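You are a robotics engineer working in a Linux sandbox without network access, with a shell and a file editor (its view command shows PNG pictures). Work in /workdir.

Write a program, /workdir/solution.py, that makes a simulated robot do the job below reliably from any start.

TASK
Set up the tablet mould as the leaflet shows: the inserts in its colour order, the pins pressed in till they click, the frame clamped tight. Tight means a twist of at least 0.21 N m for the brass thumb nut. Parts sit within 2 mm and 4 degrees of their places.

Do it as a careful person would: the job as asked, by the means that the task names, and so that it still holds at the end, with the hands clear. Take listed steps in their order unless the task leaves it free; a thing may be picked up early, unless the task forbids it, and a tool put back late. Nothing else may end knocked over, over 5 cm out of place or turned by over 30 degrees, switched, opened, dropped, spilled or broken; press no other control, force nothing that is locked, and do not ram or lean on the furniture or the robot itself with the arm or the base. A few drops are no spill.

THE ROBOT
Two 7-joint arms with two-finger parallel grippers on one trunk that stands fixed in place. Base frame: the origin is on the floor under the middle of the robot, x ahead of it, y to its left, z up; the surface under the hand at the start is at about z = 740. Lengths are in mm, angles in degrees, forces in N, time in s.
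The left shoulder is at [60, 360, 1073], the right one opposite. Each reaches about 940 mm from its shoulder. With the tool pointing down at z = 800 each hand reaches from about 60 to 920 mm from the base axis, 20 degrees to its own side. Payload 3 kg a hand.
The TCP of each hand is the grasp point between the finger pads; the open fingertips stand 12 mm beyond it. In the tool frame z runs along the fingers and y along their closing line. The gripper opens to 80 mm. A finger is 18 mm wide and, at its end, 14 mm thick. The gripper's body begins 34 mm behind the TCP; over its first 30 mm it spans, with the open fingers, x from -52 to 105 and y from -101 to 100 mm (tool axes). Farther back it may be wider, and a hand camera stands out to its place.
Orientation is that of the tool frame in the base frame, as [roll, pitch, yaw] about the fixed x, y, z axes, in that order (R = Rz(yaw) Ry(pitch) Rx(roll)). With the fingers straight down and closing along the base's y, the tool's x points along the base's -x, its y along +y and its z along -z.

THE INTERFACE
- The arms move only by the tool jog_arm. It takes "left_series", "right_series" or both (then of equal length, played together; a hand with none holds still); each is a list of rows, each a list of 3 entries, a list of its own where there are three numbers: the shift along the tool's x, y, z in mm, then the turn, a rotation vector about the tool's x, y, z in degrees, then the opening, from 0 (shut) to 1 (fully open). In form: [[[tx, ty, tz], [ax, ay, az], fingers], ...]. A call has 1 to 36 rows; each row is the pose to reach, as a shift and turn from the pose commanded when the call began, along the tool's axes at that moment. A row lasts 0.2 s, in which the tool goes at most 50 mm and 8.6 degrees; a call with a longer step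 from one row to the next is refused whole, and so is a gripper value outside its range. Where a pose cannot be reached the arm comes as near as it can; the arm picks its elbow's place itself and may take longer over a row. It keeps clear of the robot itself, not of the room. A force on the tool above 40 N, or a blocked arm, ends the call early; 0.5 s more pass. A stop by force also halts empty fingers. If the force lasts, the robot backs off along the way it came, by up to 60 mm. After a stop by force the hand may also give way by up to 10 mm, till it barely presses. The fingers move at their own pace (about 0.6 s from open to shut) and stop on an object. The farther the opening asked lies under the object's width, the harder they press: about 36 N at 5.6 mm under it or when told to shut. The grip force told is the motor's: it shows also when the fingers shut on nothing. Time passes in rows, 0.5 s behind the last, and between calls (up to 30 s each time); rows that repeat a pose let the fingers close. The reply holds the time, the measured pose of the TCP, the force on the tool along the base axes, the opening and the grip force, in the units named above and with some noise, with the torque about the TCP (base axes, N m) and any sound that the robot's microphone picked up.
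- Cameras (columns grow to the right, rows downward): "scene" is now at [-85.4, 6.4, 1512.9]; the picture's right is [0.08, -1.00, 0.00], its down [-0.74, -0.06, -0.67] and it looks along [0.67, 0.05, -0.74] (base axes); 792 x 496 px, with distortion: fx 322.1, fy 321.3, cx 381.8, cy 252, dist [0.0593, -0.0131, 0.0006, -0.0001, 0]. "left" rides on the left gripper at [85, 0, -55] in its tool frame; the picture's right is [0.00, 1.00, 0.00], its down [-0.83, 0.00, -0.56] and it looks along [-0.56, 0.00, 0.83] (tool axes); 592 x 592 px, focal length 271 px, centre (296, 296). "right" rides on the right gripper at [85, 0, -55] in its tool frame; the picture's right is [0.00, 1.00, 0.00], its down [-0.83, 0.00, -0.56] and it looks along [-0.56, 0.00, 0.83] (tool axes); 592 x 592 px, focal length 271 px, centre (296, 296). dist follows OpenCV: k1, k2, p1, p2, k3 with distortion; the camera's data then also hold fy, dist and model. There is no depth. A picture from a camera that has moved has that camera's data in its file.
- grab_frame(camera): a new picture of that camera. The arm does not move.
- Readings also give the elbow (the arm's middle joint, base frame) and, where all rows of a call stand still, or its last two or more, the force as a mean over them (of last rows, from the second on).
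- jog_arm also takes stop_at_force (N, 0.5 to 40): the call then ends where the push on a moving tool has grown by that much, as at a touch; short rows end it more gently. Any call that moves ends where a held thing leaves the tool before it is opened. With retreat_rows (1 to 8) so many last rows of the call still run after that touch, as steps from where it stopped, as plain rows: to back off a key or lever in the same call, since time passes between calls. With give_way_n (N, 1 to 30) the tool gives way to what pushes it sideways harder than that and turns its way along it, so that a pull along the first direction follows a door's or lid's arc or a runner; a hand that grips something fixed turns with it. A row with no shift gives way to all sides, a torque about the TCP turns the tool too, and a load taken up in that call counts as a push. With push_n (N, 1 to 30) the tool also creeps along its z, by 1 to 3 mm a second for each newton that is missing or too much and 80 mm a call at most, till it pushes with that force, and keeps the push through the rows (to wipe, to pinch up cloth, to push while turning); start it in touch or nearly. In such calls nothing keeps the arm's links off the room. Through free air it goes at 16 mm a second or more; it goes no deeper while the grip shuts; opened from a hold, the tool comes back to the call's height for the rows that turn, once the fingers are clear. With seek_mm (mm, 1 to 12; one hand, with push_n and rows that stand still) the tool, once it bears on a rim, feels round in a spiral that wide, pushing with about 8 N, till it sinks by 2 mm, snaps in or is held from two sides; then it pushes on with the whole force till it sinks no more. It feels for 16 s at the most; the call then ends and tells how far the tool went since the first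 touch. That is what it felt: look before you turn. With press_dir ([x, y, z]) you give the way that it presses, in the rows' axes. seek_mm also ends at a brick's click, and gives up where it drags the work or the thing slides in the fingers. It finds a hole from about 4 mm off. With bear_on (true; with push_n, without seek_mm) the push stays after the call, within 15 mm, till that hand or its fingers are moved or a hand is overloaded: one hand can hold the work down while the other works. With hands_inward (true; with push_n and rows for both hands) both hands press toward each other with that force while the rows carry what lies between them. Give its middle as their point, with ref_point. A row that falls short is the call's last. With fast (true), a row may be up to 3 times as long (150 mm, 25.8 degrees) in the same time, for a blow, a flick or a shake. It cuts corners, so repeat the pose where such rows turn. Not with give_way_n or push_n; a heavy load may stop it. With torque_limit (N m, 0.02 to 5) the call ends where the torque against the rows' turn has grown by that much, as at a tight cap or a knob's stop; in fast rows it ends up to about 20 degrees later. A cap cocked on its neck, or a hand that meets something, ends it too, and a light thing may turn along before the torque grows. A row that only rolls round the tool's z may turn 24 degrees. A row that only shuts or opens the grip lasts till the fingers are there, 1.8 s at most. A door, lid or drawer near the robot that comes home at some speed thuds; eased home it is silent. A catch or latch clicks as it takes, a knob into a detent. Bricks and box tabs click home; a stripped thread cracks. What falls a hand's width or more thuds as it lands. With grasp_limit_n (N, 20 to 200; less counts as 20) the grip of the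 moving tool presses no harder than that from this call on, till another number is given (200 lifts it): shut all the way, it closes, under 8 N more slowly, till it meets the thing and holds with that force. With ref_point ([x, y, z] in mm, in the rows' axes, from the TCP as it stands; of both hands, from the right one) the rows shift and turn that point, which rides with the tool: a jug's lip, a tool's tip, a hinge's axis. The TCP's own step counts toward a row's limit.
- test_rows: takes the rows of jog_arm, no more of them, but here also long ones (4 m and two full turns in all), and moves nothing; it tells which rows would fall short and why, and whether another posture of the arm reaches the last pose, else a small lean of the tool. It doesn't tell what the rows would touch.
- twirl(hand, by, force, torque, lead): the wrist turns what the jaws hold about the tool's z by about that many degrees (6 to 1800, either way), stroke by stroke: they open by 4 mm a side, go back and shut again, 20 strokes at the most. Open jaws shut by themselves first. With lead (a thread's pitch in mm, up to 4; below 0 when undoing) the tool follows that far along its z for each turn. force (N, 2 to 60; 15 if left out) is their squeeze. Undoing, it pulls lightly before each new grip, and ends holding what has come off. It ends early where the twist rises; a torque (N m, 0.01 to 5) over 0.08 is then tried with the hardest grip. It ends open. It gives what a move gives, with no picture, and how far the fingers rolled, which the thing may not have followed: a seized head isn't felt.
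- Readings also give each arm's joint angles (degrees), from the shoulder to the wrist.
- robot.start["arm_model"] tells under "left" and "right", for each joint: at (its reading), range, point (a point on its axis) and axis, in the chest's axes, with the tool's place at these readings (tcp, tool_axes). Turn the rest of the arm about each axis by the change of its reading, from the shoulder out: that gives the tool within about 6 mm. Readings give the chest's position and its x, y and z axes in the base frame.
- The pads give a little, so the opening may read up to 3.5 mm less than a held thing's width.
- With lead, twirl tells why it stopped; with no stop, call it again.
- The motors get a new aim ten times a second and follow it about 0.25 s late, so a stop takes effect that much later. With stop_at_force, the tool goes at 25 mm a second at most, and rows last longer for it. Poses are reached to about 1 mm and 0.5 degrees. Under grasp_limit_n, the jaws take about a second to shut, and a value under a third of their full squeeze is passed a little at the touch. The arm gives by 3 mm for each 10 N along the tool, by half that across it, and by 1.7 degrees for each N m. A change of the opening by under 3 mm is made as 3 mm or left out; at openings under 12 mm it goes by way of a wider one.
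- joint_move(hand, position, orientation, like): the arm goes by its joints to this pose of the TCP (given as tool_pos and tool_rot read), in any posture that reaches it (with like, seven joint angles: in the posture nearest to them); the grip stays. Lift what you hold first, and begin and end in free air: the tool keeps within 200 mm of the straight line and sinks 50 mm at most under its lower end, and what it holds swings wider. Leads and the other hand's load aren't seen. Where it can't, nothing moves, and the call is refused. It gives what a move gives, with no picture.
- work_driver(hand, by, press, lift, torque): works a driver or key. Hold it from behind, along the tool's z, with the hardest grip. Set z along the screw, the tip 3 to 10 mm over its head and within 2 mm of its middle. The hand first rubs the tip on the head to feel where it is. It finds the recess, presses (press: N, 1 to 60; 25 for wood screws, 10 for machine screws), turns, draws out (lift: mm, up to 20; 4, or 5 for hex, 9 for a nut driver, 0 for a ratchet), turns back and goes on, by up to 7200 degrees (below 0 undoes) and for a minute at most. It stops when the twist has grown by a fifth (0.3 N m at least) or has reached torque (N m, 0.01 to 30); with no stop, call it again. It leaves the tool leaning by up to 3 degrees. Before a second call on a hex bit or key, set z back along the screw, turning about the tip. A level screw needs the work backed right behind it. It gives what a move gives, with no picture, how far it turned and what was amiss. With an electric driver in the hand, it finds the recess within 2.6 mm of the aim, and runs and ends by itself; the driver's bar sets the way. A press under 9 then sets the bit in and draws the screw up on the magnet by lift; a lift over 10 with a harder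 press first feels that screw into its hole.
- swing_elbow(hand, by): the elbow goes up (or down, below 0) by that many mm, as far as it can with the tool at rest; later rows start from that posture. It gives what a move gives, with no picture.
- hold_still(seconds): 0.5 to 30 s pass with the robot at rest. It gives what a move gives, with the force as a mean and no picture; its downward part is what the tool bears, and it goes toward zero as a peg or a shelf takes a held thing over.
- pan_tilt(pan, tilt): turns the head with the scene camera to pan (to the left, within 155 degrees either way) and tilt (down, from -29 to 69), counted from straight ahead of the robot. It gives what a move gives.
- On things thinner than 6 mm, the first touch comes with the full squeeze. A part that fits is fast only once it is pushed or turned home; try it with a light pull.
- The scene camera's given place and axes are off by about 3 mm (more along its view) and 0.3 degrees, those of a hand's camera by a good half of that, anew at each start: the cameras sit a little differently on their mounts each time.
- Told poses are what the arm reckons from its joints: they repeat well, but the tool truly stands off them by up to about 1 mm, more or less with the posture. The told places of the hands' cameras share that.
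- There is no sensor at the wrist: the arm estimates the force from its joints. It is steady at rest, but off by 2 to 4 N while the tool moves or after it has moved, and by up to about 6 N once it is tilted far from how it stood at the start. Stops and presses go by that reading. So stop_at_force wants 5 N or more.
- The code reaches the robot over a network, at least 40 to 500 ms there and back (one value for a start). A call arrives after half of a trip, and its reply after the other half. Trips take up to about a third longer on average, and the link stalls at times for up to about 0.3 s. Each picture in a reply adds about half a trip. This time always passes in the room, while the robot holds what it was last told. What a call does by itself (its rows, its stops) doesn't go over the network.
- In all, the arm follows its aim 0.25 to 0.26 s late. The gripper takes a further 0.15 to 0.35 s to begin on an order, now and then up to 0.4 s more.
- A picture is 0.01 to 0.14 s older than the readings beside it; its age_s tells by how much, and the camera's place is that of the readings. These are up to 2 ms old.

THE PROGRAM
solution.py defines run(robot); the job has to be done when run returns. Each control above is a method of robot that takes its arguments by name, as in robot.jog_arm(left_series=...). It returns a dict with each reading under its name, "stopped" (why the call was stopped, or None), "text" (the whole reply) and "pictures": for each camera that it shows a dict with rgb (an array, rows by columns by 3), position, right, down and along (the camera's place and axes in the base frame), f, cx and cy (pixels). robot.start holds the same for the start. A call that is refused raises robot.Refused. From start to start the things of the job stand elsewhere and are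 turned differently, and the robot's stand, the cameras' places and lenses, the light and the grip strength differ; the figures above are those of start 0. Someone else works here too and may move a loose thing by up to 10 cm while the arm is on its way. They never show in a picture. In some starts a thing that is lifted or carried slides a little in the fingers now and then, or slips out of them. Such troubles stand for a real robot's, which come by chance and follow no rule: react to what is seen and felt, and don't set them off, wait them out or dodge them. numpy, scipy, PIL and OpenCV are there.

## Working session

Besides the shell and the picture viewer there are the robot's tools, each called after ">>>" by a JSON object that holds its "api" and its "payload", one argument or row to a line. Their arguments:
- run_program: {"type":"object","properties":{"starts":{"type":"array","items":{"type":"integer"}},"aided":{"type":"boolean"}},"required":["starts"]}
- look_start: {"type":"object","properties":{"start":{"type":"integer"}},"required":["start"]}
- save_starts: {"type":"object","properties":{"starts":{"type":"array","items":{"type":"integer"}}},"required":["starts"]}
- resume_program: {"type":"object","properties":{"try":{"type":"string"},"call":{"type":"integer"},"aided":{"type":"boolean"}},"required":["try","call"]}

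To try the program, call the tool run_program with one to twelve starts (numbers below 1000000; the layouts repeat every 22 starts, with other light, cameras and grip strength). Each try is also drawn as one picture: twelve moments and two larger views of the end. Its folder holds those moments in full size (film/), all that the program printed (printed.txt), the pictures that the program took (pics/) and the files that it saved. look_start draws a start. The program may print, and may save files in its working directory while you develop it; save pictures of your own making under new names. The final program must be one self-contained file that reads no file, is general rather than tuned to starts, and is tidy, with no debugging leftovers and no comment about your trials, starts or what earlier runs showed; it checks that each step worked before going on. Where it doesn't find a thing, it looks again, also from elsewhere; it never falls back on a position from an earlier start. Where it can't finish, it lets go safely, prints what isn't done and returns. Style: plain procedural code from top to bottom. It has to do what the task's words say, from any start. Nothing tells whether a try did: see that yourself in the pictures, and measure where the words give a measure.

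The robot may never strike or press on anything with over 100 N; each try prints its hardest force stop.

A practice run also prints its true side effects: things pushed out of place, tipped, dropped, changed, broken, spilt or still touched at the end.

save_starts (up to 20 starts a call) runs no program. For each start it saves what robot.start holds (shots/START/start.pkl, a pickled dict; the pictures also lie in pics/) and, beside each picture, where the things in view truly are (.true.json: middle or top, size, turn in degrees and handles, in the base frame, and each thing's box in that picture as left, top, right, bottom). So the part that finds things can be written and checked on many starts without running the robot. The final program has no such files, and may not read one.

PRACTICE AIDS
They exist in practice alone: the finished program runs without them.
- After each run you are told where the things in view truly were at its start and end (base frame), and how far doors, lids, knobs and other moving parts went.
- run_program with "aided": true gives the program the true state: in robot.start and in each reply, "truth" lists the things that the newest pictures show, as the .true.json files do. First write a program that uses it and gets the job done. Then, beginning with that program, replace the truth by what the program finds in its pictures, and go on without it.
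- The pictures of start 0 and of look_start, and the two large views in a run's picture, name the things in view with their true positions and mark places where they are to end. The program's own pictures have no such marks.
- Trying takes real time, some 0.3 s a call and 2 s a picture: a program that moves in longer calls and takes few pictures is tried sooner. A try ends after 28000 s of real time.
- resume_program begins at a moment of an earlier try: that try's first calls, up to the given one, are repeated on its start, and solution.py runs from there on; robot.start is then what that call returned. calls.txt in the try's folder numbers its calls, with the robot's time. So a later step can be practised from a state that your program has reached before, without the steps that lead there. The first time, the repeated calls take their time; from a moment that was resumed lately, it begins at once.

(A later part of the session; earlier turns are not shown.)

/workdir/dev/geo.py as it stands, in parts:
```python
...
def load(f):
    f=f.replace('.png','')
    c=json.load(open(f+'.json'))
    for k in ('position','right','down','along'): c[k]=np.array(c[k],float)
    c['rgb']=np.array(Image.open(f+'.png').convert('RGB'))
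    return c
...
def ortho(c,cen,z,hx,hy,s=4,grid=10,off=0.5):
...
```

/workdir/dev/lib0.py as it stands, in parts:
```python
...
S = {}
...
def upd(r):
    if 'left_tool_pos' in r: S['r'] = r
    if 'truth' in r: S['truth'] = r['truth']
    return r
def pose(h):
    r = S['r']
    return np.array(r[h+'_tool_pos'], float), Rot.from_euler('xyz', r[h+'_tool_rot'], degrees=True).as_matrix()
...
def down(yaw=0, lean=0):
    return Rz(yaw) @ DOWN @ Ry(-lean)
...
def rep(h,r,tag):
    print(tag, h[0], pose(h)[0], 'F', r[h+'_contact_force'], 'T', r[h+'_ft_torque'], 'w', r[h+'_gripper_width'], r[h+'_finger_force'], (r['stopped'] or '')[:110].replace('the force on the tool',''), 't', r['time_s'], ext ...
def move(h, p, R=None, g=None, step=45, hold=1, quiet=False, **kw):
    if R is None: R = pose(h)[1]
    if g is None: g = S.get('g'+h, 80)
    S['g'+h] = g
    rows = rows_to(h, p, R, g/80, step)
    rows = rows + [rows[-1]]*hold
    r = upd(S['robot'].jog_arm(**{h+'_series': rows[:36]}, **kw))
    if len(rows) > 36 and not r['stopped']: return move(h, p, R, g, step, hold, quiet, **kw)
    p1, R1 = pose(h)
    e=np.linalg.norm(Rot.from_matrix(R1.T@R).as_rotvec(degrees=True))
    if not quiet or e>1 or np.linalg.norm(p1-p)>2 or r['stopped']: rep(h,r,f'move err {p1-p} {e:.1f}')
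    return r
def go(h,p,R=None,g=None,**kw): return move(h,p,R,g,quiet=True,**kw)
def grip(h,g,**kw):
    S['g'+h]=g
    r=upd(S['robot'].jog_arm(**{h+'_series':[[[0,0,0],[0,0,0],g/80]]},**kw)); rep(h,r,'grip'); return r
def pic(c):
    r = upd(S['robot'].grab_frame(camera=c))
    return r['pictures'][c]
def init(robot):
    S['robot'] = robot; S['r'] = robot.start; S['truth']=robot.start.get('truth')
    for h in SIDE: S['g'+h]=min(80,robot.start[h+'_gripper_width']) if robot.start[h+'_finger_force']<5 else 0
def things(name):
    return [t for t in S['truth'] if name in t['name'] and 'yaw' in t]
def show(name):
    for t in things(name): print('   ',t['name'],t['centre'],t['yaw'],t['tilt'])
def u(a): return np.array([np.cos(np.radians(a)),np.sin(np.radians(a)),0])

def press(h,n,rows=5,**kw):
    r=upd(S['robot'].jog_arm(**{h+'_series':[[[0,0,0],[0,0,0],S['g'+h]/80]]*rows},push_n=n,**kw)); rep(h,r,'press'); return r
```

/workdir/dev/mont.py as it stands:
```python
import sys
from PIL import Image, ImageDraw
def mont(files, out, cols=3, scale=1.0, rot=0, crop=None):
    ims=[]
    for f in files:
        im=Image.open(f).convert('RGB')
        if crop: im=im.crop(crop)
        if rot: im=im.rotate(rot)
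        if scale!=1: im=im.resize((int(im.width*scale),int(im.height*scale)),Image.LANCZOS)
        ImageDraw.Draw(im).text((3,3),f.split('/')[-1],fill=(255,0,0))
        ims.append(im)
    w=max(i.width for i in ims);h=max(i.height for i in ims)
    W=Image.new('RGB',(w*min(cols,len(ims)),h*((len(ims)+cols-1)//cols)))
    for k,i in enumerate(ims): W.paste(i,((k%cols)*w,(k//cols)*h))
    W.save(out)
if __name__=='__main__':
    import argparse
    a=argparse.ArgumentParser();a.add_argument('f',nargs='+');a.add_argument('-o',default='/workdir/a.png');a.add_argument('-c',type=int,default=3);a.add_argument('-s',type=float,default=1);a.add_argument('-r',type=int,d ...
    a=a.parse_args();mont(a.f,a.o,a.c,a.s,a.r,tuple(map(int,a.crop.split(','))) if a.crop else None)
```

>>> {"api": "resume_program", "payload": {
  "try": "007_start0",
  "call": 71,
  "aided": true
}}

```text
start 0: the program ran to its end; ended at 119 s after 13 calls; force stops 0; side effects: gang core2 is still touched; picture: runs/008_start0/film.png
truly, at the start (base frame, mm): aluminium mould carrier middle [674.0, 8.0, 767.0], turned -90.0 degrees; arched mould insert middle [687.0, 247.0, 749.0], turned 22.0 degrees; pointed mould insert middle [536.0, 347.0, 749.0], turned 179.0 degrees; oval mould insert middle [593.0, 233.0, 749.0], turned -86.0 degrees; oblong mould insert middle [740.0, 347.0, 749.0], turned -116.0 degrees; clamp frame middle [565.0, -5.0, 745.0], turned -90.0 degrees; core pin middle [488.0, 34.0, 746.0], turned 17.0 degrees; core pin middle [836.0, -213.0, 746.0], turned 60.0 degrees; core pin middle [685.0, -368.0, 746.0], turned -90.0 degrees; core pin middle [509.0, -49.0, 751.0], turned -161.0 degrees; brass thumb nut middle [755.0, -269.0, 748.0],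 turned 48.0 degrees; brass thumb nut middle [780.0, -98.0, 748.0], turned 117.0 degrees; pin block middle [570.0, -285.0, 750.0], turned -90.0 degrees; wax macaron middle [580.0, -445.0, 750.0], turned -90.0 degrees; tablet mould leaflet middle [929.0, 45.0, 873.0], turned -84.0 degrees; wax heart middle [681.0, -450.0, 749.0], turned -78.0 degrees
truly, at the end (base frame, mm): aluminium mould carrier middle [674.0, 7.0, 767.0], turned -90.0 degrees; arched mould insert middle [674.0, 110.0, 763.0], turned -90.0 degrees; pointed mould insert middle [674.0, 42.0, 763.0], turned -90.0 degrees; oval mould insert middle [674.0, -26.0, 763.0], turned -90.0 degrees; oblong mould insert middle [674.0, -94.0, 763.0], turned -90.0 degrees; clamp frame middle [565.0, -5.0, 745.0], turned -90.0 degrees; core pin middle [488.0, 34.0, 746.0], turned 17.0 degrees; core pin middle [836.0, -213.0, 746.0], turned 60.0 degrees; core pin middle [560.0, -13.0, 871.0], turned -85.0 degrees; core pin middle [509.0, -49.0, 751.0], turned -161.0 degrees; brass thumb nut middle [755.0, -269.0, 748.0], turned 48.0 degrees; brass thumb nut middle [780.0, -98.0, 748.0], turned 117.0 degrees; pin block middle [570.0, -285.0, 750.0], turned -90.0 degrees; tablet mould leaflet middle [929.0, 45.0, 873.0], turned -84.0 degrees; wax macaron middle [580.0, -445.0, 750.0], turned -90.0 degrees; wax heart middle [681.0, -450.0, 749.0], turned -78.0 degrees
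truly, parts that move: pink gift box inner wall turns from 90 (shut) to 0 (open) degrees: 0 at the start, 0 to 0 on the way, 0 at the end
move err [-0.5 -1.   0.2] 0.3 r [559.5 -21.  870.2] F [-0.2, -2.6, 0.1] T [0.23, 0.02, -0.07] w 8.7 36.6  t 108.9 
[-30.9, 46.8, 60.0, 124.0, 60.8, 21.6, -133.7]
move err [-0.4 -0.3  0.9] 0.1 l [559.6  45.9 926.9] F [2.9, 1.1, 0.7] T [-0.33, 0.3, -0.36] w 34.6 0.2  t 112.5 
[-5.9, 19.3, 30.5, 126.0, 74.1, 40.8, -129.5]
move err [ 0.   0.5 -0.4] 0.1 l [560.   -1.5 889.9] F [2.2, 0.3, 1.3] T [-0.37, 0.19, -0.24] w 34.6 0.1  t 114.8 
grip l [559.5  -1.4 890. ] F [1.3, 0.6, 1.1] T [-0.35, 0.19, -0.24] w 13.9 35.8  t 116.3 
grip r [559.7 -20.9 870.3] F [0.1, -0.9, -0.9] T [0.2, 0.08, -0.01] w 29.6 0.1  t 117.5 
move err [-0.7  0.7 -0.8] 0.1 r [559.3 -71.3 899.2] F [0.0, -0.9, 0.5] T [0.23, 0.07, 0.0] w 29.6 0.1  t 119.0 
    core pin [488.0, 34.0, 746.0] 17.0 84
    core pin [836.0, -213.0, 746.0] 60.0 84
    core pin [560.0, -13.0, 871.0] -85.0 24
    core pin [509.0, -49.0, 751.0] -161.0 98
```

```bash
cd /workdir; R=$(ls -d runs/* | tail -1); python3 dev/mont.py $(ls $R/pics/*t.png | tail -6) -r 180 -c 3 -s 0.9
```

```text
(no output)
```

View /workdir/a.png

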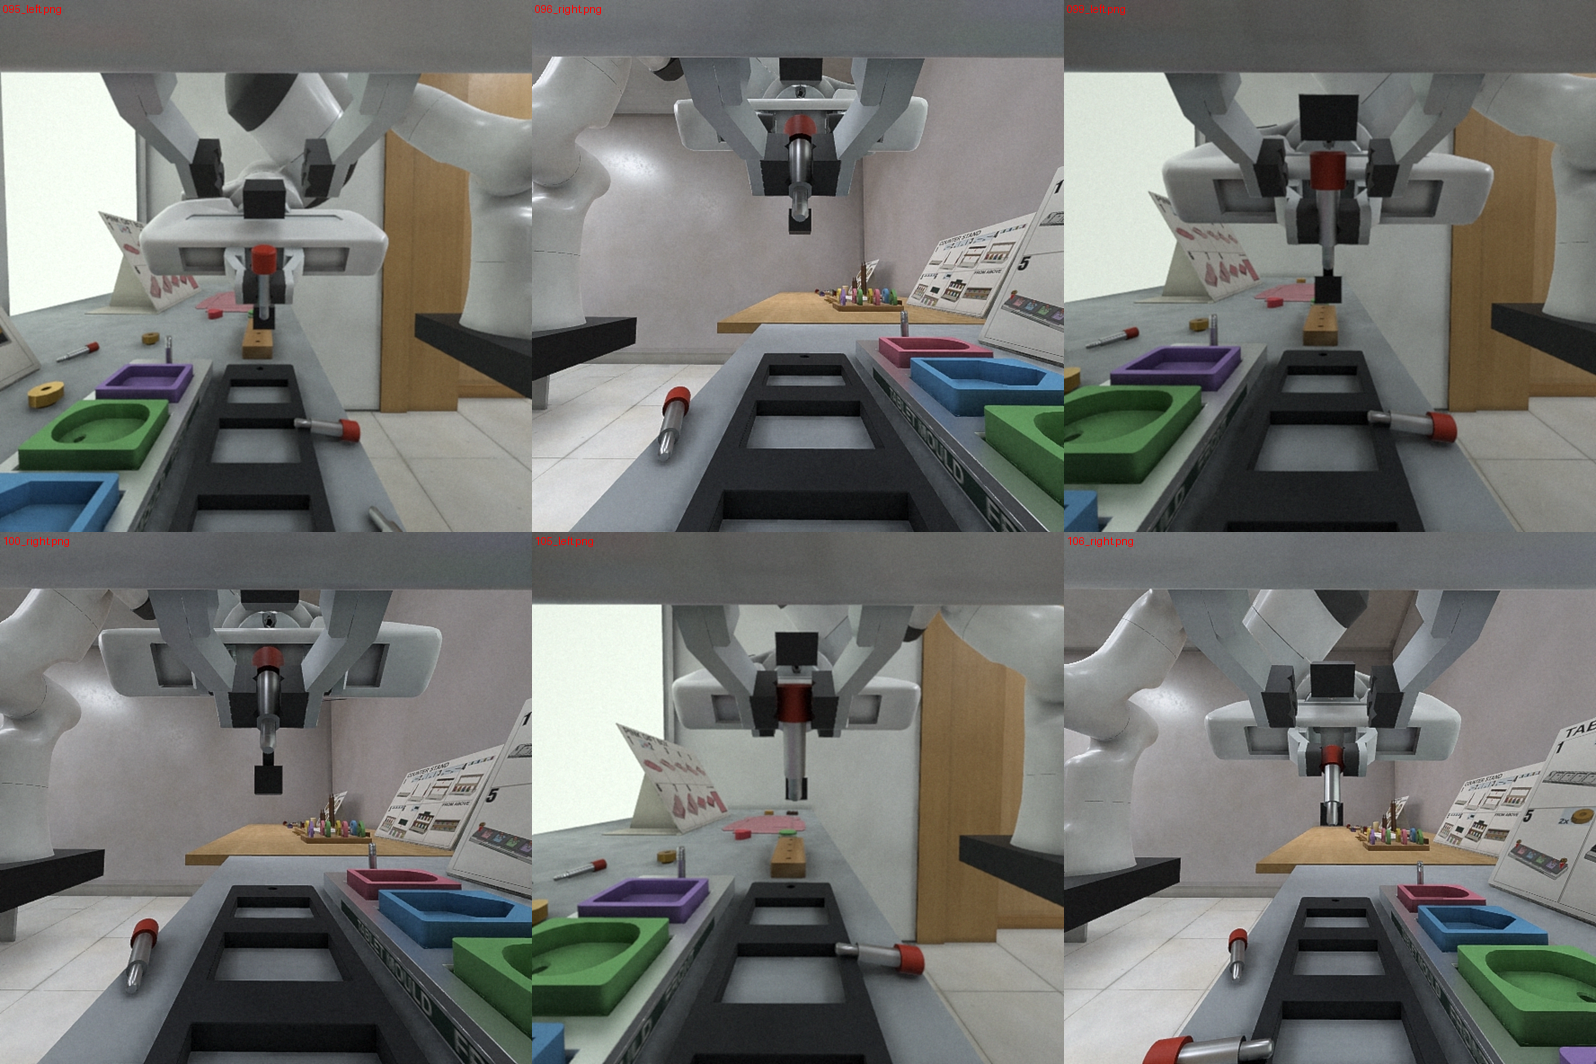

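```bash
cd /workdir/dev; python3 -c "
from geo import *
P='../runs/004_start0/pics/'
ims=[ortho(load(P+f),c,z,36,36,5,10) for f,c,z in [('013_right',(488,34),746),('013_right',(509,-49),751),('020_right',(836,-213),746),('000_right',(836,-213),746)]]
Image.fromarray(np.hstack(ims)).save('../a.png')
"; tail -1 ../runs/008_start0/calls.txt
```

```text
84 119.2 s grab_frame
```

View /workdir/a.png

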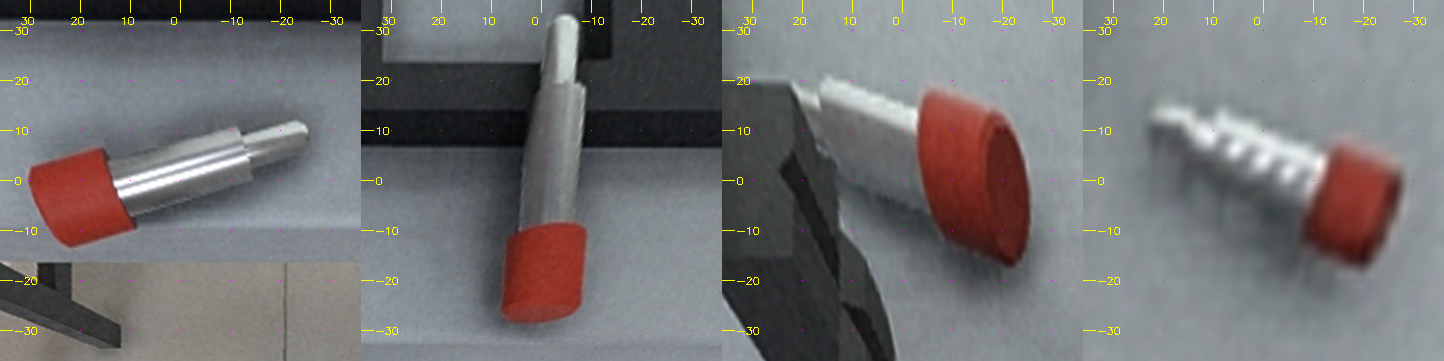

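```bash
cd /workdir/dev; python3 - <<'EOF'
s=open('lib0.py').read()
s=s.replace("    if not quiet or e>1","    if not r['stopped'] and np.linalg.norm(p1-p)>1.5 and e<1 and not kw and not S.get('again'):\n        S['again']=1; r=move(h,p,R,g,step,hold,quiet); S['again']=0; return r\n    if not quiet or e>1")
open('lib0.py','w').write(s)
EOF
cat > e5.py <<'EOF'
A,B='right','left'
def put(y,seek):
    R=down(0,30); G=np.array([692,y,792.])
    P=G-3*R[:,2]
    go(B,pose(B)[0]+[0,40,20])
    go(B,P+[0,0,60],R); go(B,P+[0,0,16]); pic(B)
    d=(R.T@-Z).tolist()
    if seek: press(B,25,5,press_dir=d,seek_mm=4)
    else:
        move(B,P+[0,0,-4],step=1,stop_at_force=25)
    print('goal',P)
    grip(B,30)
    go(B,pose(B)[0]+[0,0,60]); pic(B); show('core')
def fetch(c,a,sl,flip):
    d=u(a)*np.cos(np.radians(sl))+Z*np.sin(np.radians(sl)); c=np.array(c,float)
    P=c+(4 if sl<0 else -1)*d; P[2]=753 if sl<0 else 755
    go(B,[560,300,900],down())
    go(A,[P[0],P[1],850],down(a+180*(not flip)),26)
    go(A,P,step=15,stop_at_force=15)
    p0,R0=pose(A)
    grip(A,0)
    dl=R0.T@d; dl[1]=0; cl=R0.T@(c-p0); cl[1]=0
    go(A,[P[0],P[1],850])
    RA=down(-90,-60) if flip else down(90,60); PA=np.array([560,-20,870.])
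    move(A,PA,RA)
    d=RA@dl; G=PA+RA@cl-20*d
    RB=down(-90,30+np.degrees(np.arctan2(-d[1],-d[2])))
    PB=G-RB[:,2]*3
    go(B,PB-RB[:,2]*60,RB,35)
    move(B,PB,step=10)
    grip(B,0)
    grip(A,30)
    go(A,PA-RA[:,2]*60,step=15)
    go(A,[560,-250,900],down())
def run(robot):
    init(robot)
    go(A,[560,-250,900],down())
    put(109.5,True)
    fetch([836,-213,746],63,-6.5,True); put(41.5,False)
    fetch([488,34,746],-73,-6.5,False); put(-26.5,True)
    fetch([509,-49,751],-3,8,True); put(-94.5,False)
EOF
cat lib0.py e5.py > ../solution.py
```

```text
(no output)
```

>>> {"api": "resume_program", "payload": {
  "try": "008_start0",
  "call": 84,
  "aided": true
}}

```text
start 0: the program ran to its end; ended at 266 s after 74 calls; force stops 0; side effects: none; picture: runs/009_start0/film.png
truly, at the start (base frame, mm): aluminium mould carrier middle [674.0, 8.0, 767.0], turned -90.0 degrees; arched mould insert middle [687.0, 247.0, 749.0], turned 22.0 degrees; pointed mould insert middle [536.0, 347.0, 749.0], turned 179.0 degrees; oval mould insert middle [593.0, 233.0, 749.0], turned -86.0 degrees; oblong mould insert middle [740.0, 347.0, 749.0], turned -116.0 degrees; clamp frame middle [565.0, -5.0, 745.0], turned -90.0 degrees; core pin middle [488.0, 34.0, 746.0], turned 17.0 degrees; core pin middle [836.0, -213.0, 746.0], turned 60.0 degrees; core pin middle [685.0, -368.0, 746.0], turned -90.0 degrees; core pin middle [509.0, -49.0, 751.0], turned -161.0 degrees; brass thumb nut middle [755.0, -269.0, 748.0], turned 48.0 degrees; brass thumb nut middle [780.0, -98.0, 748.0], turned 117.0 degrees; pin block middle [570.0, -285.0, 750.0], turned -90.0 degrees; wax macaron middle [580.0, -445.0, 750.0], turned -90.0 degrees;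 tablet mould leaflet middle [929.0, 45.0, 873.0], turned -84.0 degrees; wax heart middle [681.0, -450.0, 749.0], turned -78.0 degrees
truly, at the end (base frame, mm): aluminium mould carrier middle [674.0, 7.0, 767.0], turned -90.0 degrees; pointed mould insert middle [674.0, 42.0, 763.0], turned -90.0 degrees; oval mould insert middle [674.0, -26.0, 763.0], turned -90.0 degrees; oblong mould insert middle [674.0, -94.0, 763.0], turned -90.0 degrees; clamp frame middle [565.0, -5.0, 745.0], turned -90.0 degrees; core pin middle [692.0, -27.0, 772.0], turned 80.0 degrees; core pin middle [691.0, 41.0, 772.0], turned -9.0 degrees; core pin middle [692.0, -95.0, 772.0], turned -11.0 degrees; brass thumb nut middle [755.0, -269.0, 748.0], turned 48.0 degrees; brass thumb nut middle [780.0, -98.0, 748.0], turned 117.0 degrees; pin block middle [570.0, -285.0, 750.0], turned -90.0 degrees; wax macaron middle [580.0, -445.0, 750.0], turned -90.0 degrees; tablet mould leaflet middle [929.0, 45.0, 873.0], turned -84.0 degrees; wax heart middle [681.0, -450.0, 749.0], turned -78.0 degrees; pink gift box inner wall middle [650.0, -524.0, 741.0], turned to 0.0 degrees (shut 90.0, open 0.0); pink gift box wall top middle [650.0, -547.0, 741.0], turned to -0.0 degrees (shut 90.0, open 0.0)
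truly, parts that move: pink gift box inner wall turns from 90 (shut) to 0 (open) degrees: 0 at the start, 0 to 0 on the way, 0 at the end; pink gift box wall top turns from 90 (shut) to 0 (open) degrees: -0 at the start, -0 to -0 on the way, -0 at the end
0.09, -0.11] w 14.1 36.3  t 157.8 
grip r [560.4 -19.8 869.3] F [-2.3, -1.6, -0.3] T [0.29, -0.14, -0.19] w 29.6 0.1  t 158.9 
move err [0.7 0.5 5.4] 0.3 l [691.2  42.  796. ] F [0.2, 1.4, 10.4] T [-0.02, 0.25, 0.11] w 14.1 36.4  t 174.7 {'heard': 'snap'}
goal [690.5  41.5 794.6]
grip l [691.3  42.1 796. ] F [-0.4, 0.6, 0.5] T [-0.04, 0.19, 0.11] w 30.0 0.0  t 176.2 
    core pin [488.0, 34.0, 746.0] 17.0 84
    core pin [691.0, 41.0, 772.0] -9.0 1
    core pin [692.0, 110.0, 772.0] 7.0 0
    core pin [509.0, -49.0, 751.0] -161.0 98
grip r [489.   30.3 753.5] F [0.0, -1.5, -2.1] T [0.08, 0.08, 0.09] w 8.7 36.3  t 190.9 
move err [ 0.4 -0.1  0.2] 0.2 r [560.4 -20.1 870.2] F [-0.4, -2.7, 0.3] T [0.12, -0.04, -0.06] w 8.7 36.1  t 194.8 
move err [-0.4 -0.2 -0.1] 0.1 l [559.6  -1.5 889.7] F [2.5, 1.7, 1.1] T [-0.37, 0.09, -0.24] w 35.0 0.1  t 200.7 
grip l [559.8  -1.4 889.7] F [3.2, 1.3, 1.0] T [-0.3, 0.06, -0.17] w 14.1 35.9  t 201.8 
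grip r [560.2 -19.6 870.1] F [-0.7, -1.5, 0.0] T [0.17, 0.03, -0.15] w 29.8 0.1  t 203.0 
press l [691.2 -26.4 794.5] F [-1.6, 1.2, 2.1] T [-0.08, 0.26, 0.01] w 14.1 35.6 stopped in row 5 (left hand): it sank and bears again, or is held from two sides; the commanded pose is now th t 217.4 {'the left tool went since the first touch': [0.1, 0.2, -8.9], 'heard': 'snap'}
goal [690.5 -26.5 794.6]
grip l [691.7 -26.2 793.4] F [0.0, 0.5, 1.5] T [-0.1, 0.22, 0.0] w 30.0 0.1  t 218.6 
    core pin [692.0, -27.0, 772.0] 80.0 1
    core pin [691.0, 41.0, 772.0] -9.0 1
    core pin [692.0, 110.0, 772.0] 7.0 0
    core pin [509.0, -49.0, 751.0] -161.0 98
grip r [508.5 -48.9 754.9] F [0.0, -1.2, -1.3] T [0.14, 0.04, -0.05] w 8.6 35.8  t 229.8 
move err [0.7 0.  0.7] 0.4 r [560.7 -20.  870.7] F [0.6, -1.7, -1.3] T [0.35, 0.12, 0.12] w 8.6 36.4  t 234.8 
move err [0.5 1.5 0.1] 0.3 l [560.5  -0.2 884.4] F [2.1, 6.2, 4.0] T [-0.37, 0.04, -0.1] w 35.0 0.2  t 241.5 
grip l [560.9  -0.7 884.8] F [1.2, 5.8, 3.9] T [-0.42, 0.02, -0.18] w 13.9 36.0  t 242.8 
grip r [563.  -23.  869.1] F [2.7, -6.4, -3.9] T [0.14, -0.1, -0.08] w 29.1 0.1  t 244.0 
move err [-0.1  0.1  6.6] 0.3 l [690.4 -94.4 797.2] F [-3.5, 4.2, 14.6] T [0.02, 0.2, 0.06] w 13.9 36.1  t 261.3 {'heard': 'snap'}
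goal [690.5 -94.5 794.6]
grip l [690.2 -94.4 797.1] F [-0.5, 1.0, 0.8] T [-0.12, 0.17, 0.04] w 29.8 0.0  t 263.3 
    core pin [692.0, -27.0, 772.0] 80.0 1
    core pin [691.0, 41.0, 772.0] -9.0 1
    core pin [692.0, 110.0, 772.0] 7.0 0
    core pin [692.0, -95.0, 772.0] -11.0 1
```

```bash
cd /workdir; R=$(ls -d runs/* | tail -1); grep -v "^    core" $R/printed.txt | cut -c1-330 | head -24; tail -1 $R/calls.txt; python3 dev/mont.py $(ls $R/pics/*t.png | tail -8) -r 180 -c 4 -s 0.75 --crop 0,150,592,550
```

```text
press l [689.8 109.8 793.2] F [-0.6, 0.6, 1.7] T [-0.1, 0.39, 0.02] w 14.1 36.0 stopped in row 5 (left hand): it sank and bears again, or is held from two sides; the commanded pose is now th t 131.9 {'the left tool went since the first touch': [-0.7, -0.3, -8.8], 'heard': 'snap'}
goal [690.5 109.5 794.6]
grip l [690.7 110.  793.4] F [0.3, 0.4, 0.5] T [-0.07, 0.3, -0.01] w 30.0 0.1  t 133.1 
grip r [ 837.7 -209.3  753.9] F [0.9, -2.2, -0.5] T [0.18, 0.09, -0.01] w 8.6 36.1  t 144.5 
move err [ 0.4 -0.2 -0.6] 0.4 r [560.4 -20.2 869.4] F [0.3, -1.2, 0.7] T [0.09, 0.07, 0.03] w 8.6 35.6  t 150.9 
move err [ 0.1 -0.5  0.1] 0.1 l [560.1  -1.4 889.9] F [1.3, 2.0, 0.7] T [-0.29, 0.15, -0.08] w 35.0 0.0  t 156.6 
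grip l [560.3  -1.4 889.9] F [2.3, 1.3, 0.3] T [-0.29, 0.09, -0.11] w 14.1 36.3  t 157.8 
grip r [560.4 -19.8 869.3] F [-2.3, -1.6, -0.3] T [0.29, -0.14, -0.19] w 29.6 0.1  t 158.9 
move err [0.7 0.5 5.4] 0.3 l [691.2  42.  796. ] F [0.2, 1.4, 10.4] T [-0.02, 0.25, 0.11] w 14.1 36.4  t 174.7 {'heard': 'snap'}
goal [690.5  41.5 794.6]
grip l [691.3  42.1 796. ] F [-0.4, 0.6, 0.5] T [-0.04, 0.19, 0.11] w 30.0 0.0  t 176.2 
grip r [489.   30.3 753.5] F [0.0, -1.5, -2.1] T [0.08, 0.08, 0.09] w 8.7 36.3  t 190.9 
move err [ 0.4 -0.1  0.2] 0.2 r [560.4 -20.1 870.2] F [-0.4, -2.7, 0.3] T [0.12, -0.04, -0.06] w 8.7 36.1  t 194.8 
move err [-0.4 -0.2 -0.1] 0.1 l [559.6  -1.5 889.7] F [2.5, 1.7, 1.1] T [-0.37, 0.09, -0.24] w 35.0 0.1  t 200.7 
grip l [559.8  -1.4 889.7] F [3.2, 1.3, 1.0] T [-0.3, 0.06, -0.17] w 14.1 35.9  t 201.8 
grip r [560.2 -19.6 870.1] F [-0.7, -1.5, 0.0] T [0.17, 0.03, -0.15] w 29.8 0.1  t 203.0 
press l [691.2 -26.4 794.5] F [-1.6, 1.2, 2.1] T [-0.08, 0.26, 0.01] w 14.1 35.6 stopped in row 5 (left hand): it sank and bears again, or is held from two sides; the commanded pose is now th t 217.4 {'the left tool went since the first touch': [0.1, 0.2, -8.9], 'heard': 'snap'}
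goal [690.5 -26.5 794.6]
grip l [691.7 -26.2 793.4] F [0.0, 0.5, 1.5] T [-0.1, 0.22, 0.0] w 30.0 0.1  t 218.6 
grip r [508.5 -48.9 754.9] F [0.0, -1.2, -1.3] T [0.14, 0.04, -0.05] w 8.6 35.8  t 229.8 
move err [0.7 0.  0.7] 0.4 r [560.7 -20.  870.7] F [0.6, -1.7, -1.3] T [0.35, 0.12, 0.12] w 8.6 36.4  t 234.8 
move err [0.5 1.5 0.1] 0.3 l [560.5  -0.2 884.4] F [2.1, 6.2, 4.0] T [-0.37, 0.04, -0.1] w 35.0 0.2  t 241.5 
grip l [560.9  -0.7 884.8] F [1.2, 5.8, 3.9] T [-0.42, 0.02, -0.18] w 13.9 36.0  t 242.8 
grip r [563.  -23.  869.1] F [2.7, -6.4, -3.9] T [0.14, -0.1, -0.08] w 29.1 0.1  t 244.0 
158 265.5 s grab_frame
```

View /workdir/a.png

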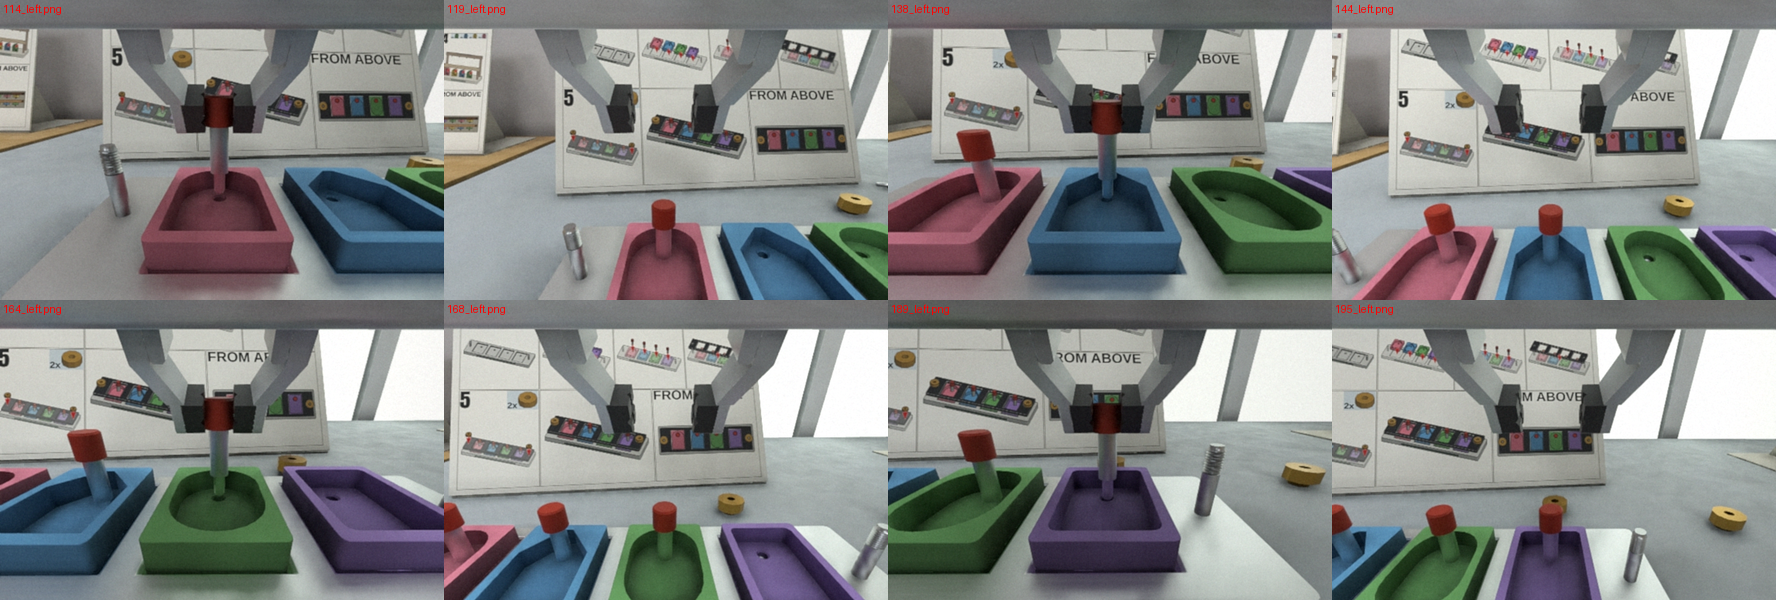

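```bash
cd /workdir/dev; cat > e6.py <<'EOF'
def run(robot):
    init(robot)
    h='left'
    go(h,[565,-5,850],down(),34)
    go(h,[565,-5,753],step=15,stop_at_force=15)
    grip(h,0)
    move(h,[565,-5,825],step=15); pic(h); show('frame')
    go(h,[674,7.5,825]); pic(h)
    move(h,[674,7.5,783],step=2,stop_at_force=12); pic(h); show('frame')
    grip(h,28)
    go(h,[674,7.5,850]); pic(h); show('frame')
    go(h,[560,300,900])
    h='right'
    go(h,[755,-269,830],down(-6),45)
    go(h,[755,-269,756],step=15)
    grip(h,0)
    go(h,[755,-269,830]); pic(h)
    go(h,[674,-144.5,830]); go(h,[674,-144.5,815]); pic(h); show('nut')
    press(h,8,5,seek_mm=3); pic(h); show('nut')
    for k in range(5):
        r=upd(robot.twirl(hand=h,by=720,lead=1.25,torque=0.3)); rep(h,r,'twirl'); print(r['stopped'],S['r'][h+'_joint angles']); pic(h); show('nut')
EOF
cat lib0.py e6.py > ../solution.py
```

```text
(no output)
```

>>> {"api": "resume_program", "payload": {
  "try": "009_start0",
  "call": 158,
  "aided": true
}}

```text
start 0: the program ran to its end; ended at 588 s after 34 calls; force stops 0; side effects: none; picture: runs/010_start0/film.png
truly, at the start (base frame, mm): aluminium mould carrier middle [674.0, 8.0, 767.0], turned -90.0 degrees; arched mould insert middle [687.0, 247.0, 749.0], turned 22.0 degrees; pointed mould insert middle [536.0, 347.0, 749.0], turned 179.0 degrees; oval mould insert middle [593.0, 233.0, 749.0], turned -86.0 degrees; oblong mould insert middle [740.0, 347.0, 749.0], turned -116.0 degrees; clamp frame middle [565.0, -5.0, 745.0], turned -90.0 degrees; core pin middle [488.0, 34.0, 746.0], turned 17.0 degrees; core pin middle [836.0, -213.0, 746.0], turned 60.0 degrees; core pin middle [685.0, -368.0, 746.0], turned -90.0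 degrees; core pin middle [509.0, -49.0, 751.0], turned -161.0 degrees; brass thumb nut middle [755.0, -269.0, 748.0], turned 48.0 degrees; brass thumb nut middle [780.0, -98.0, 748.0], turned 117.0 degrees; pin block middle [570.0, -285.0, 750.0], turned -90.0 degrees; wax macaron middle [580.0, -445.0, 750.0], turned -90.0 degrees; tablet mould leaflet middle [929.0, 45.0, 873.0], turned -84.0 degrees; wax heart middle [681.0, -450.0, 749.0], turned -78.0 degrees
truly, at the end (base frame, mm): aluminium mould carrier middle [674.0, 7.0, 767.0], turned -90.0 degrees; arched mould insert middle [674.0, 109.0, 763.0], turned -90.0 degrees; pointed mould insert middle [674.0, 41.0, 763.0], turned -90.0 degrees; oval mould insert middle [674.0, -27.0, 763.0], turned -90.0 degrees; oblong mould insert middle [674.0, -95.0, 763.0], turned -90.0 degrees; clamp frame middle [674.0, 5.0, 794.0], turned -90.0 degrees; core pin middle [692.0, -27.0, 772.0], turned 78.0 degrees; core pin middle [692.0, 41.0, 772.0], turned -8.0 degrees; core pin middle [692.0, 109.0, 772.0], turned 7.0 degrees; core pin middle [692.0, -95.0, 778.0], turned -11.0 degrees; brass thumb nut middle [674.0, -144.0, 788.0], turned 169.0 degrees; brass thumb nut middle [780.0, -98.0, 748.0], turned 117.0 degrees; pin block middle [570.0, -285.0, 750.0], turned -90.0 degrees; wax heart middle [681.0, -450.0, 749.0], turned -78.0 degrees; tablet mould leaflet middle [929.0, 45.0, 873.0], turned -84.0 degrees; wax macaron middle [580.0, -445.0, 750.0], turned -90.0 degrees
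truly, parts that move: pink gift box inner wall turns from 90 (shut) to 0 (open) degrees: 0 at the start, 0 to 0 on the way, 0 at the end; pink gift box wall top turns from 90 (shut) to 0 (open) degrees: -0 at the start, -0 to -0 on the way, -0 at the end
0.  -0.8] 0.1 l [564.6  -5.  824.2] F [1.6, -0.1, -2.2] T [0.1, 0.1, -0.08] w 22.6 35.9  t 274.6 
    clamp frame [565.0, -5.0, 816.0] -90.0 0
move err [-0.1  0.3  1.8] 0.2 l [673.9   7.8 784.8] F [1.2, -0.1, 3.4] T [-0.3, 0.25, 0.04] w 22.6 35.5  t 281.1 
    clamp frame [674.0, 7.0, 777.0] -90.0 0
grip l [673.6   7.9 784.9] F [0.7, -0.8, 1.3] T [0.04, 0.13, -0.05] w 27.7 0.0  t 283.2 
    clamp frame [674.0, 8.0, 777.0] -90.0 0
grip r [ 754.7 -269.2  756.4] F [-0.9, -2.0, 0.5] T [0.09, -0.08, 0.0] w 27.2 35.6  t 293.1 
    brass thumb nut [674.0, -145.0, 806.0] 48.0 0
    brass thumb nut [780.0, -98.0, 748.0] 117.0 0
press r [ 673.9 -143.9  805.6] F [-0.1, -1.7, -0.6] T [0.07, 0.01, 0.0] w 27.2 36.0 stopped in row 5 (right hand): it sank and bears again, or is held from two sides; the commanded pose is now t t 303.8 {'the right tool went since the first touch': [0.1, 0.0, -0.1]}
    brass thumb nut [674.0, -144.0, 797.0] 48.0 0
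    brass thumb nut [780.0, -98.0, 748.0] 117.0 0
twirl r [ 673.5 -143.6  803. ] F [-0.5, -3.0, 0.1] T [0.28, -0.05, 0.0] w 42.6 0.1  t 355.5 {'fingers rolled': 720.0, 'strokes': 6}
None [16.2, 39.4, 3.5, 103.2, -4.6, 37.6, 29.5]
    brass thumb nut [674.0, -144.0, 795.0] 49.0 0
    brass thumb nut [780.0, -98.0, 748.0] 117.0 0
twirl r [ 674.  -143.8  800.7] F [0.5, -1.3, 0.2] T [0.11, 0.02, -0.13] w 43.3 0.0  t 407.8 {'fingers rolled': 720.0, 'strokes': 6}
None [18.7, 39.6, 0.8, 103.1, -2.1, 37.2, 28.6]
    brass thumb nut [674.0, -144.0, 793.0] 52.0 0
    brass thumb nut [780.0, -98.0, 748.0] 117.0 0
twirl r [ 674.4 -143.7  798.4] F [0.4, -2.1, -0.1] T [0.19, 0.04, -0.05] w 42.4 0.0  t 460.3 {'fingers rolled': 720.0, 'strokes': 6}
None [19.7, 40.2, -0.2, 102.3, -1.2, 38.2, 28.6]
    brass thumb nut [674.0, -144.0, 790.0] 64.0 0
    brass thumb nut [780.0, -98.0, 748.0] 117.0 0
twirl r [ 674.  -144.5  797.7] F [2.1, -2.7, -0.4] T [0.21, 0.33, -0.17] w 41.2 0.1 the twist at the wrist rose to the torque asked for t 530.0 {'fingers rolled': 581.0, 'strokes': 9}
the twist at the wrist rose to the torque asked for [29.3, 40.6, -10.4, 102.9, 9.8, 37.5, 74.6]
    brass thumb nut [674.0, -144.0, 788.0] 172.0 0
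    brass thumb nut [780.0, -98.0, 748.0] 117.0 0
twirl r [ 673.9 -144.6  797.8] F [-0.7, -1.1, 0.6] T [0.0, -0.07, -0.17] w 42.6 0.1  t 587.5 {'fingers rolled': 720.0, 'strokes': 5}
None [29.6, 40.8, -10.7, 102.5, 9.7, 38.1, 74.7]
    brass thumb nut [674.0, -144.0, 788.0] 169.0 0
    brass thumb nut [780.0, -98.0, 748.0] 117.0 0
```

```bash
cd /workdir; R=$(ls -d runs/* | tail -1); cat $R/printed.txt | cut -c1-330 | head -16; tail -1 $R/calls.txt; python3 dev/mont.py $(ls $R/pics/*t.png | tail -12 | head -8) -r 180 -c 4 -s 0.75 --crop 0,100,592,550
```

```text
grip l [564.7  -5.2 753.1] F [2.2, -0.4, 1.6] T [0.04, 0.21, -0.07] w 22.6 36.2  t 272.8 
move err [-0.4  0.  -0.8] 0.1 l [564.6  -5.  824.2] F [1.6, -0.1, -2.2] T [0.1, 0.1, -0.08] w 22.6 35.9  t 274.6 
    clamp frame [565.0, -5.0, 816.0] -90.0 0
move err [-0.1  0.3  1.8] 0.2 l [673.9   7.8 784.8] F [1.2, -0.1, 3.4] T [-0.3, 0.25, 0.04] w 22.6 35.5  t 281.1 
    clamp frame [674.0, 7.0, 777.0] -90.0 0
grip l [673.6   7.9 784.9] F [0.7, -0.8, 1.3] T [0.04, 0.13, -0.05] w 27.7 0.0  t 283.2 
    clamp frame [674.0, 8.0, 777.0] -90.0 0
grip r [ 754.7 -269.2  756.4] F [-0.9, -2.0, 0.5] T [0.09, -0.08, 0.0] w 27.2 35.6  t 293.1 
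    brass thumb nut [674.0, -145.0, 806.0] 48.0 0
    brass thumb nut [780.0, -98.0, 748.0] 117.0 0
press r [ 673.9 -143.9  805.6] F [-0.1, -1.7, -0.6] T [0.07, 0.01, 0.0] w 27.2 36.0 stopped in row 5 (right hand): it sank and bears again, or is held from two sides; the commanded pose is now t t 303.8 {'the right tool went since the first touch': [0.1, 0.0, -0.1]}
    brass thumb nut [674.0, -144.0, 797.0] 48.0 0
    brass thumb nut [780.0, -98.0, 748.0] 117.0 0
twirl r [ 673.5 -143.6  803. ] F [-0.5, -3.0, 0.1] T [0.28, -0.05, 0.0] w 42.6 0.1  t 355.5 {'fingers rolled': 720.0, 'strokes': 6}
None [16.2, 39.4, 3.5, 103.2, -4.6, 37.6, 29.5]
    brass thumb nut [674.0, -144.0, 795.0] 49.0 0
192 587.6 s grab_frame
```

View /workdir/a.png

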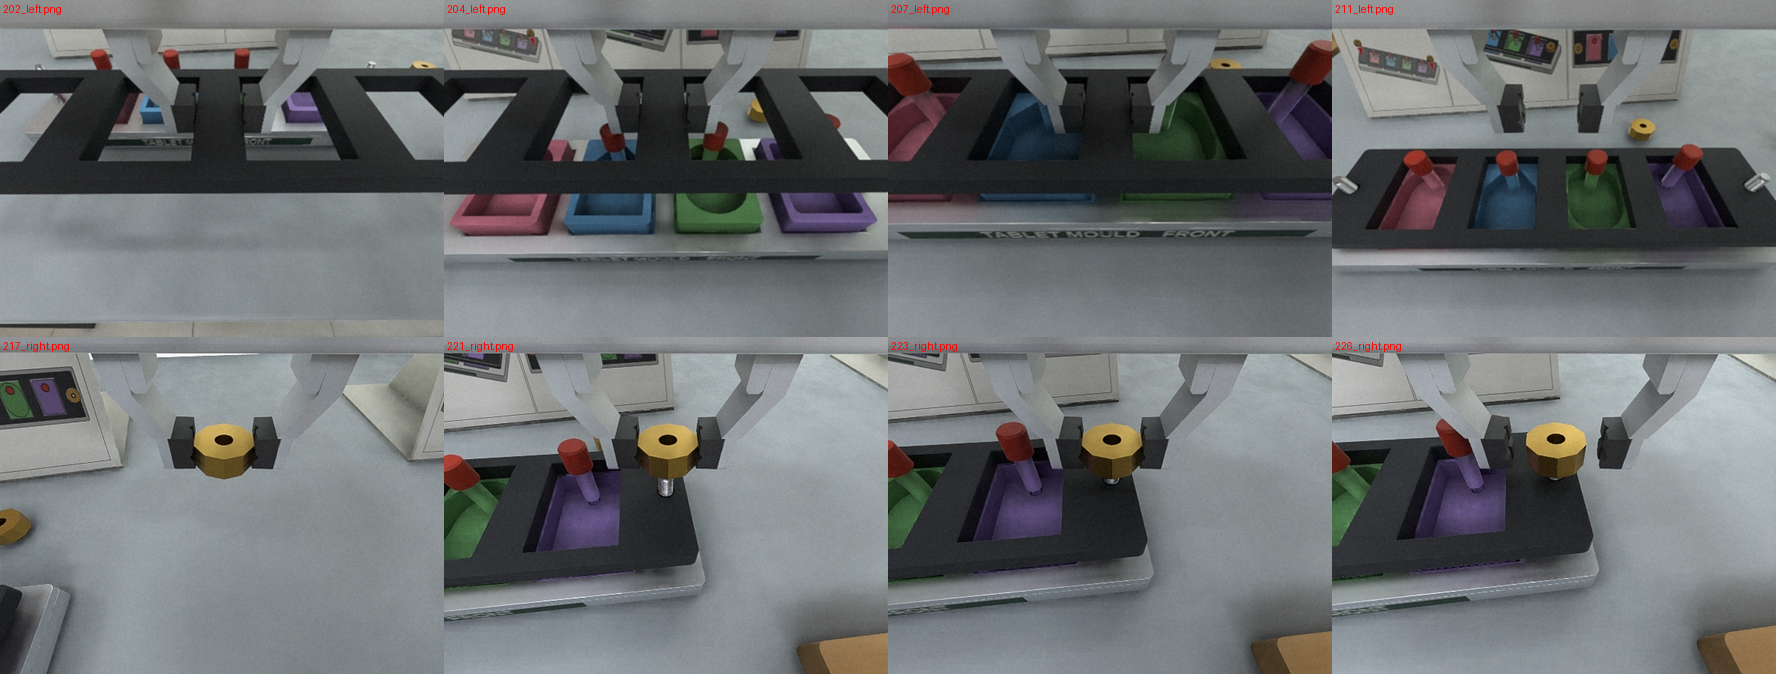

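```bash
cd /workdir/dev; cat > e6.py <<'EOF'
def zs(tag): print(tag,[(t['centre'][1],t['centre'][2],t['tilt']) for t in things('core')],[(t['centre'],t['tilt']) for t in things('frame')], S['r']['time_s'])
def run(robot):
    init(robot)
    h='left'
    zs('0')
    go(h,[650,0,880],down(0,10),34); pic(h); zs('a')
    upd(robot.hold_still(seconds=5)); zs('b')
    go(h,[565,-5,850],down(),34); zs('c')
    go(h,[565,-5,753],step=15,stop_at_force=15); zs('d')
    grip(h,0); zs('e')
    go(h,[565,-5,825],step=15); zs('f')
    go(h,[674,7.5,825]); zs('g')
    move(h,[674,7.5,783],step=2,stop_at_force=12); zs('h')
EOF
cat lib0.py e6.py > ../solution.py
```

```text
(no output)
```

>>> {"api": "resume_program", "payload": {
  "try": "009_start0",
  "call": 158,
  "aided": true
}}

```text
start 0: the program ran to its end; ended at 288 s after 9 calls; force stops 0; side effects: gang frame is still touched; picture: runs/011_start0/film.png
truly, at the start (base frame, mm): aluminium mould carrier middle [674.0, 8.0, 767.0], turned -90.0 degrees; arched mould insert middle [687.0, 247.0, 749.0], turned 22.0 degrees; pointed mould insert middle [536.0, 347.0, 749.0], turned 179.0 degrees; oval mould insert middle [593.0, 233.0, 749.0], turned -86.0 degrees; oblong mould insert middle [740.0, 347.0, 749.0], turned -116.0 degrees; clamp frame middle [565.0, -5.0, 745.0], turned -90.0 degrees; core pin middle [488.0, 34.0, 746.0], turned 17.0 degrees; core pin middle [836.0, -213.0, 746.0], turned 60.0 degrees; core pin middle [685.0, -368.0, 746.0], turned -90.0 degrees; core pin middle [509.0, -49.0, 751.0], turned -161.0 degrees; brass thumb nut middle [755.0, -269.0, 748.0], turned 48.0 degrees; brass thumb nut middle [780.0, -98.0, 748.0], turned 117.0 degrees; pin block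 middle [570.0, -285.0, 750.0], turned -90.0 degrees; wax macaron middle [580.0, -445.0, 750.0], turned -90.0 degrees; tablet mould leaflet middle [929.0, 45.0, 873.0], turned -84.0 degrees; wax heart middle [681.0, -450.0, 749.0], turned -78.0 degrees
truly, at the end (base frame, mm): aluminium mould carrier middle [674.0, 7.0, 767.0], turned -90.0 degrees; arched mould insert middle [674.0, 110.0, 763.0], turned -90.0 degrees; pointed mould insert middle [674.0, 42.0, 763.0], turned -90.0 degrees; oval mould insert middle [674.0, -26.0, 763.0], turned -90.0 degrees; oblong mould insert middle [674.0, -94.0, 763.0], turned -90.0 degrees; clamp frame middle [674.0, 7.0, 777.0], turned -90.0 degrees; core pin middle [692.0, -27.0, 772.0], turned 78.0 degrees; core pin middle [691.0, 41.0, 772.0], turned -8.0 degrees; core pin middle [692.0, 110.0, 772.0], turned 7.0 degrees; core pin middle [692.0, -95.0, 777.0], turned -10.0 degrees; brass thumb nut middle [755.0, -269.0, 748.0], turned 48.0 degrees; brass thumb nut middle [780.0, -98.0, 748.0], turned 117.0 degrees; pin block middle [570.0, -285.0, 750.0], turned -90.0 degrees; wax macaron middle [580.0, -445.0, 750.0], turned -90.0 degrees; tablet mould leaflet middle [929.0, 45.0, 873.0], turned -84.0 degrees; wax heart middle [681.0, -450.0, 749.0], turned -78.0 degrees
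truly, parts that move: pink gift box inner wall turns from 90 (shut) to 0 (open) degrees: 0 at the start, 0 to 0 on the way, 0 at the end; pink gift box wall top turns from 90 (shut) to 0 (open) degrees: -0 at the start, -0 to -0 on the way, -0 at the end
0 [(-27.0, 772.0, 0), (41.0, 772.0, 1), (-95.0, 777.0, 0)] [([565.0, -5.0, 745.0], 0)] 265.3
a [(-27.0, 772.0, 0), (41.0, 772.0, 1), (110.0, 772.0, 0), (-95.0, 777.0, 0)] [([565.0, -5.0, 745.0], 0)] 266.7
b [(-27.0, 772.0, 0), (41.0, 772.0, 1), (110.0, 772.0, 0), (-95.0, 777.0, 0)] [([565.0, -5.0, 745.0], 0)] 272.4
c [(-27.0, 772.0, 0), (41.0, 772.0, 1), (110.0, 772.0, 0), (-95.0, 777.0, 0)] [([565.0, -5.0, 745.0], 0)] 273.7
d [(-27.0, 772.0, 0), (41.0, 772.0, 1), (110.0, 772.0, 0), (-95.0, 777.0, 0)] [([565.0, -5.0, 745.0], 0)] 278.4
grip l [564.8  -3.9 753.4] F [0.8, 0.2, 1.8] T [-0.51, 0.1, -0.11] w 22.6 35.9  t 279.5 
e [(-27.0, 772.0, 0), (41.0, 772.0, 1), (110.0, 772.0, 0), (-95.0, 777.0, 0)] [([565.0, -4.0, 745.0], 0)] 279.5
f [(-27.0, 772.0, 0), (41.0, 772.0, 1), (110.0, 772.0, 0), (-95.0, 777.0, 0)] [([565.0, -5.0, 817.0], 0)] 281.3
g [(-27.0, 772.0, 0), (41.0, 772.0, 1), (110.0, 772.0, 0), (-95.0, 777.0, 0)] [([674.0, 7.0, 816.0], 0)] 282.6
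move err [ 0.  -0.4  2.3] 0.1 l [674.    7.1 785.3] F [-0.3, 0.1, 5.6] T [0.18, -0.04, 0.25] w 22.6 36.5  t 287.6 
h [(-27.0, 772.0, 0), (41.0, 772.0, 1), (110.0, 772.0, 0), (-95.0, 777.0, 0)] [([674.0, 7.0, 777.0], 0)] 287.6
```

```bash
cd /workdir/dev; cat > e7.py <<'EOF'
def zs(tag): print('   ',tag,'pins',[t['centre'][2] for t in things('core')],'frame',[(t['centre'],t['tilt']) for t in things('frame')],'nuts',[(t['centre'],t['yaw']) for t in things('nut')],'car',[(t['centre'],t['yaw']) for t in things('carrier')])
def tw(h,by,**kw):
    t=time.time(); r=upd(S['robot'].twirl(hand=h,by=by,**kw)); rep(h,r,f'twirl {kw} {time.time()-t:.0f}s'); zs('')
def run(robot):
    init(robot)
    h='left'
    grip(h,28)
    go(h,[674,7.5,850])
    go(h,[692,-94.5,830],down(),0)
    go(h,[692,-94.5,820])
    press(h,25,10); zs('pin')
    go(h,[692,-94.5,850]); pic(h)
    go(h,[560,300,900])
    h='right'
    go(h,[755,-269,830],down(-6),45)
    go(h,[755,-269,756],step=15)
    grip(h,0)
    go(h,[755,-269,830])
    go(h,[674,-144.5,830]); go(h,[674,-144.5,815])
    press(h,8,5,seek_mm=3)
    tw(h,1440,lead=1.25,torque=0.07)
    go(h,pose(h)[0]+[0,0,50])
    go(h,[780,-98,850],down(27-36),45)
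    go(h,[780,-98,756],step=15)
    grip(h,0)
    go(h,[780,-98,840])
    go(h,[674,159.5,840],down(20)); go(h,[674,159.5,815])
    press(h,8,5,seek_mm=3)
    tw(h,1440,lead=1.25,torque=0.07)
    pic(h)
EOF
cat lib0.py e7.py > ../solution.py; tail -1 ../runs/011_start0/calls.txt
```

```text
167 287.6 s jog_arm
```

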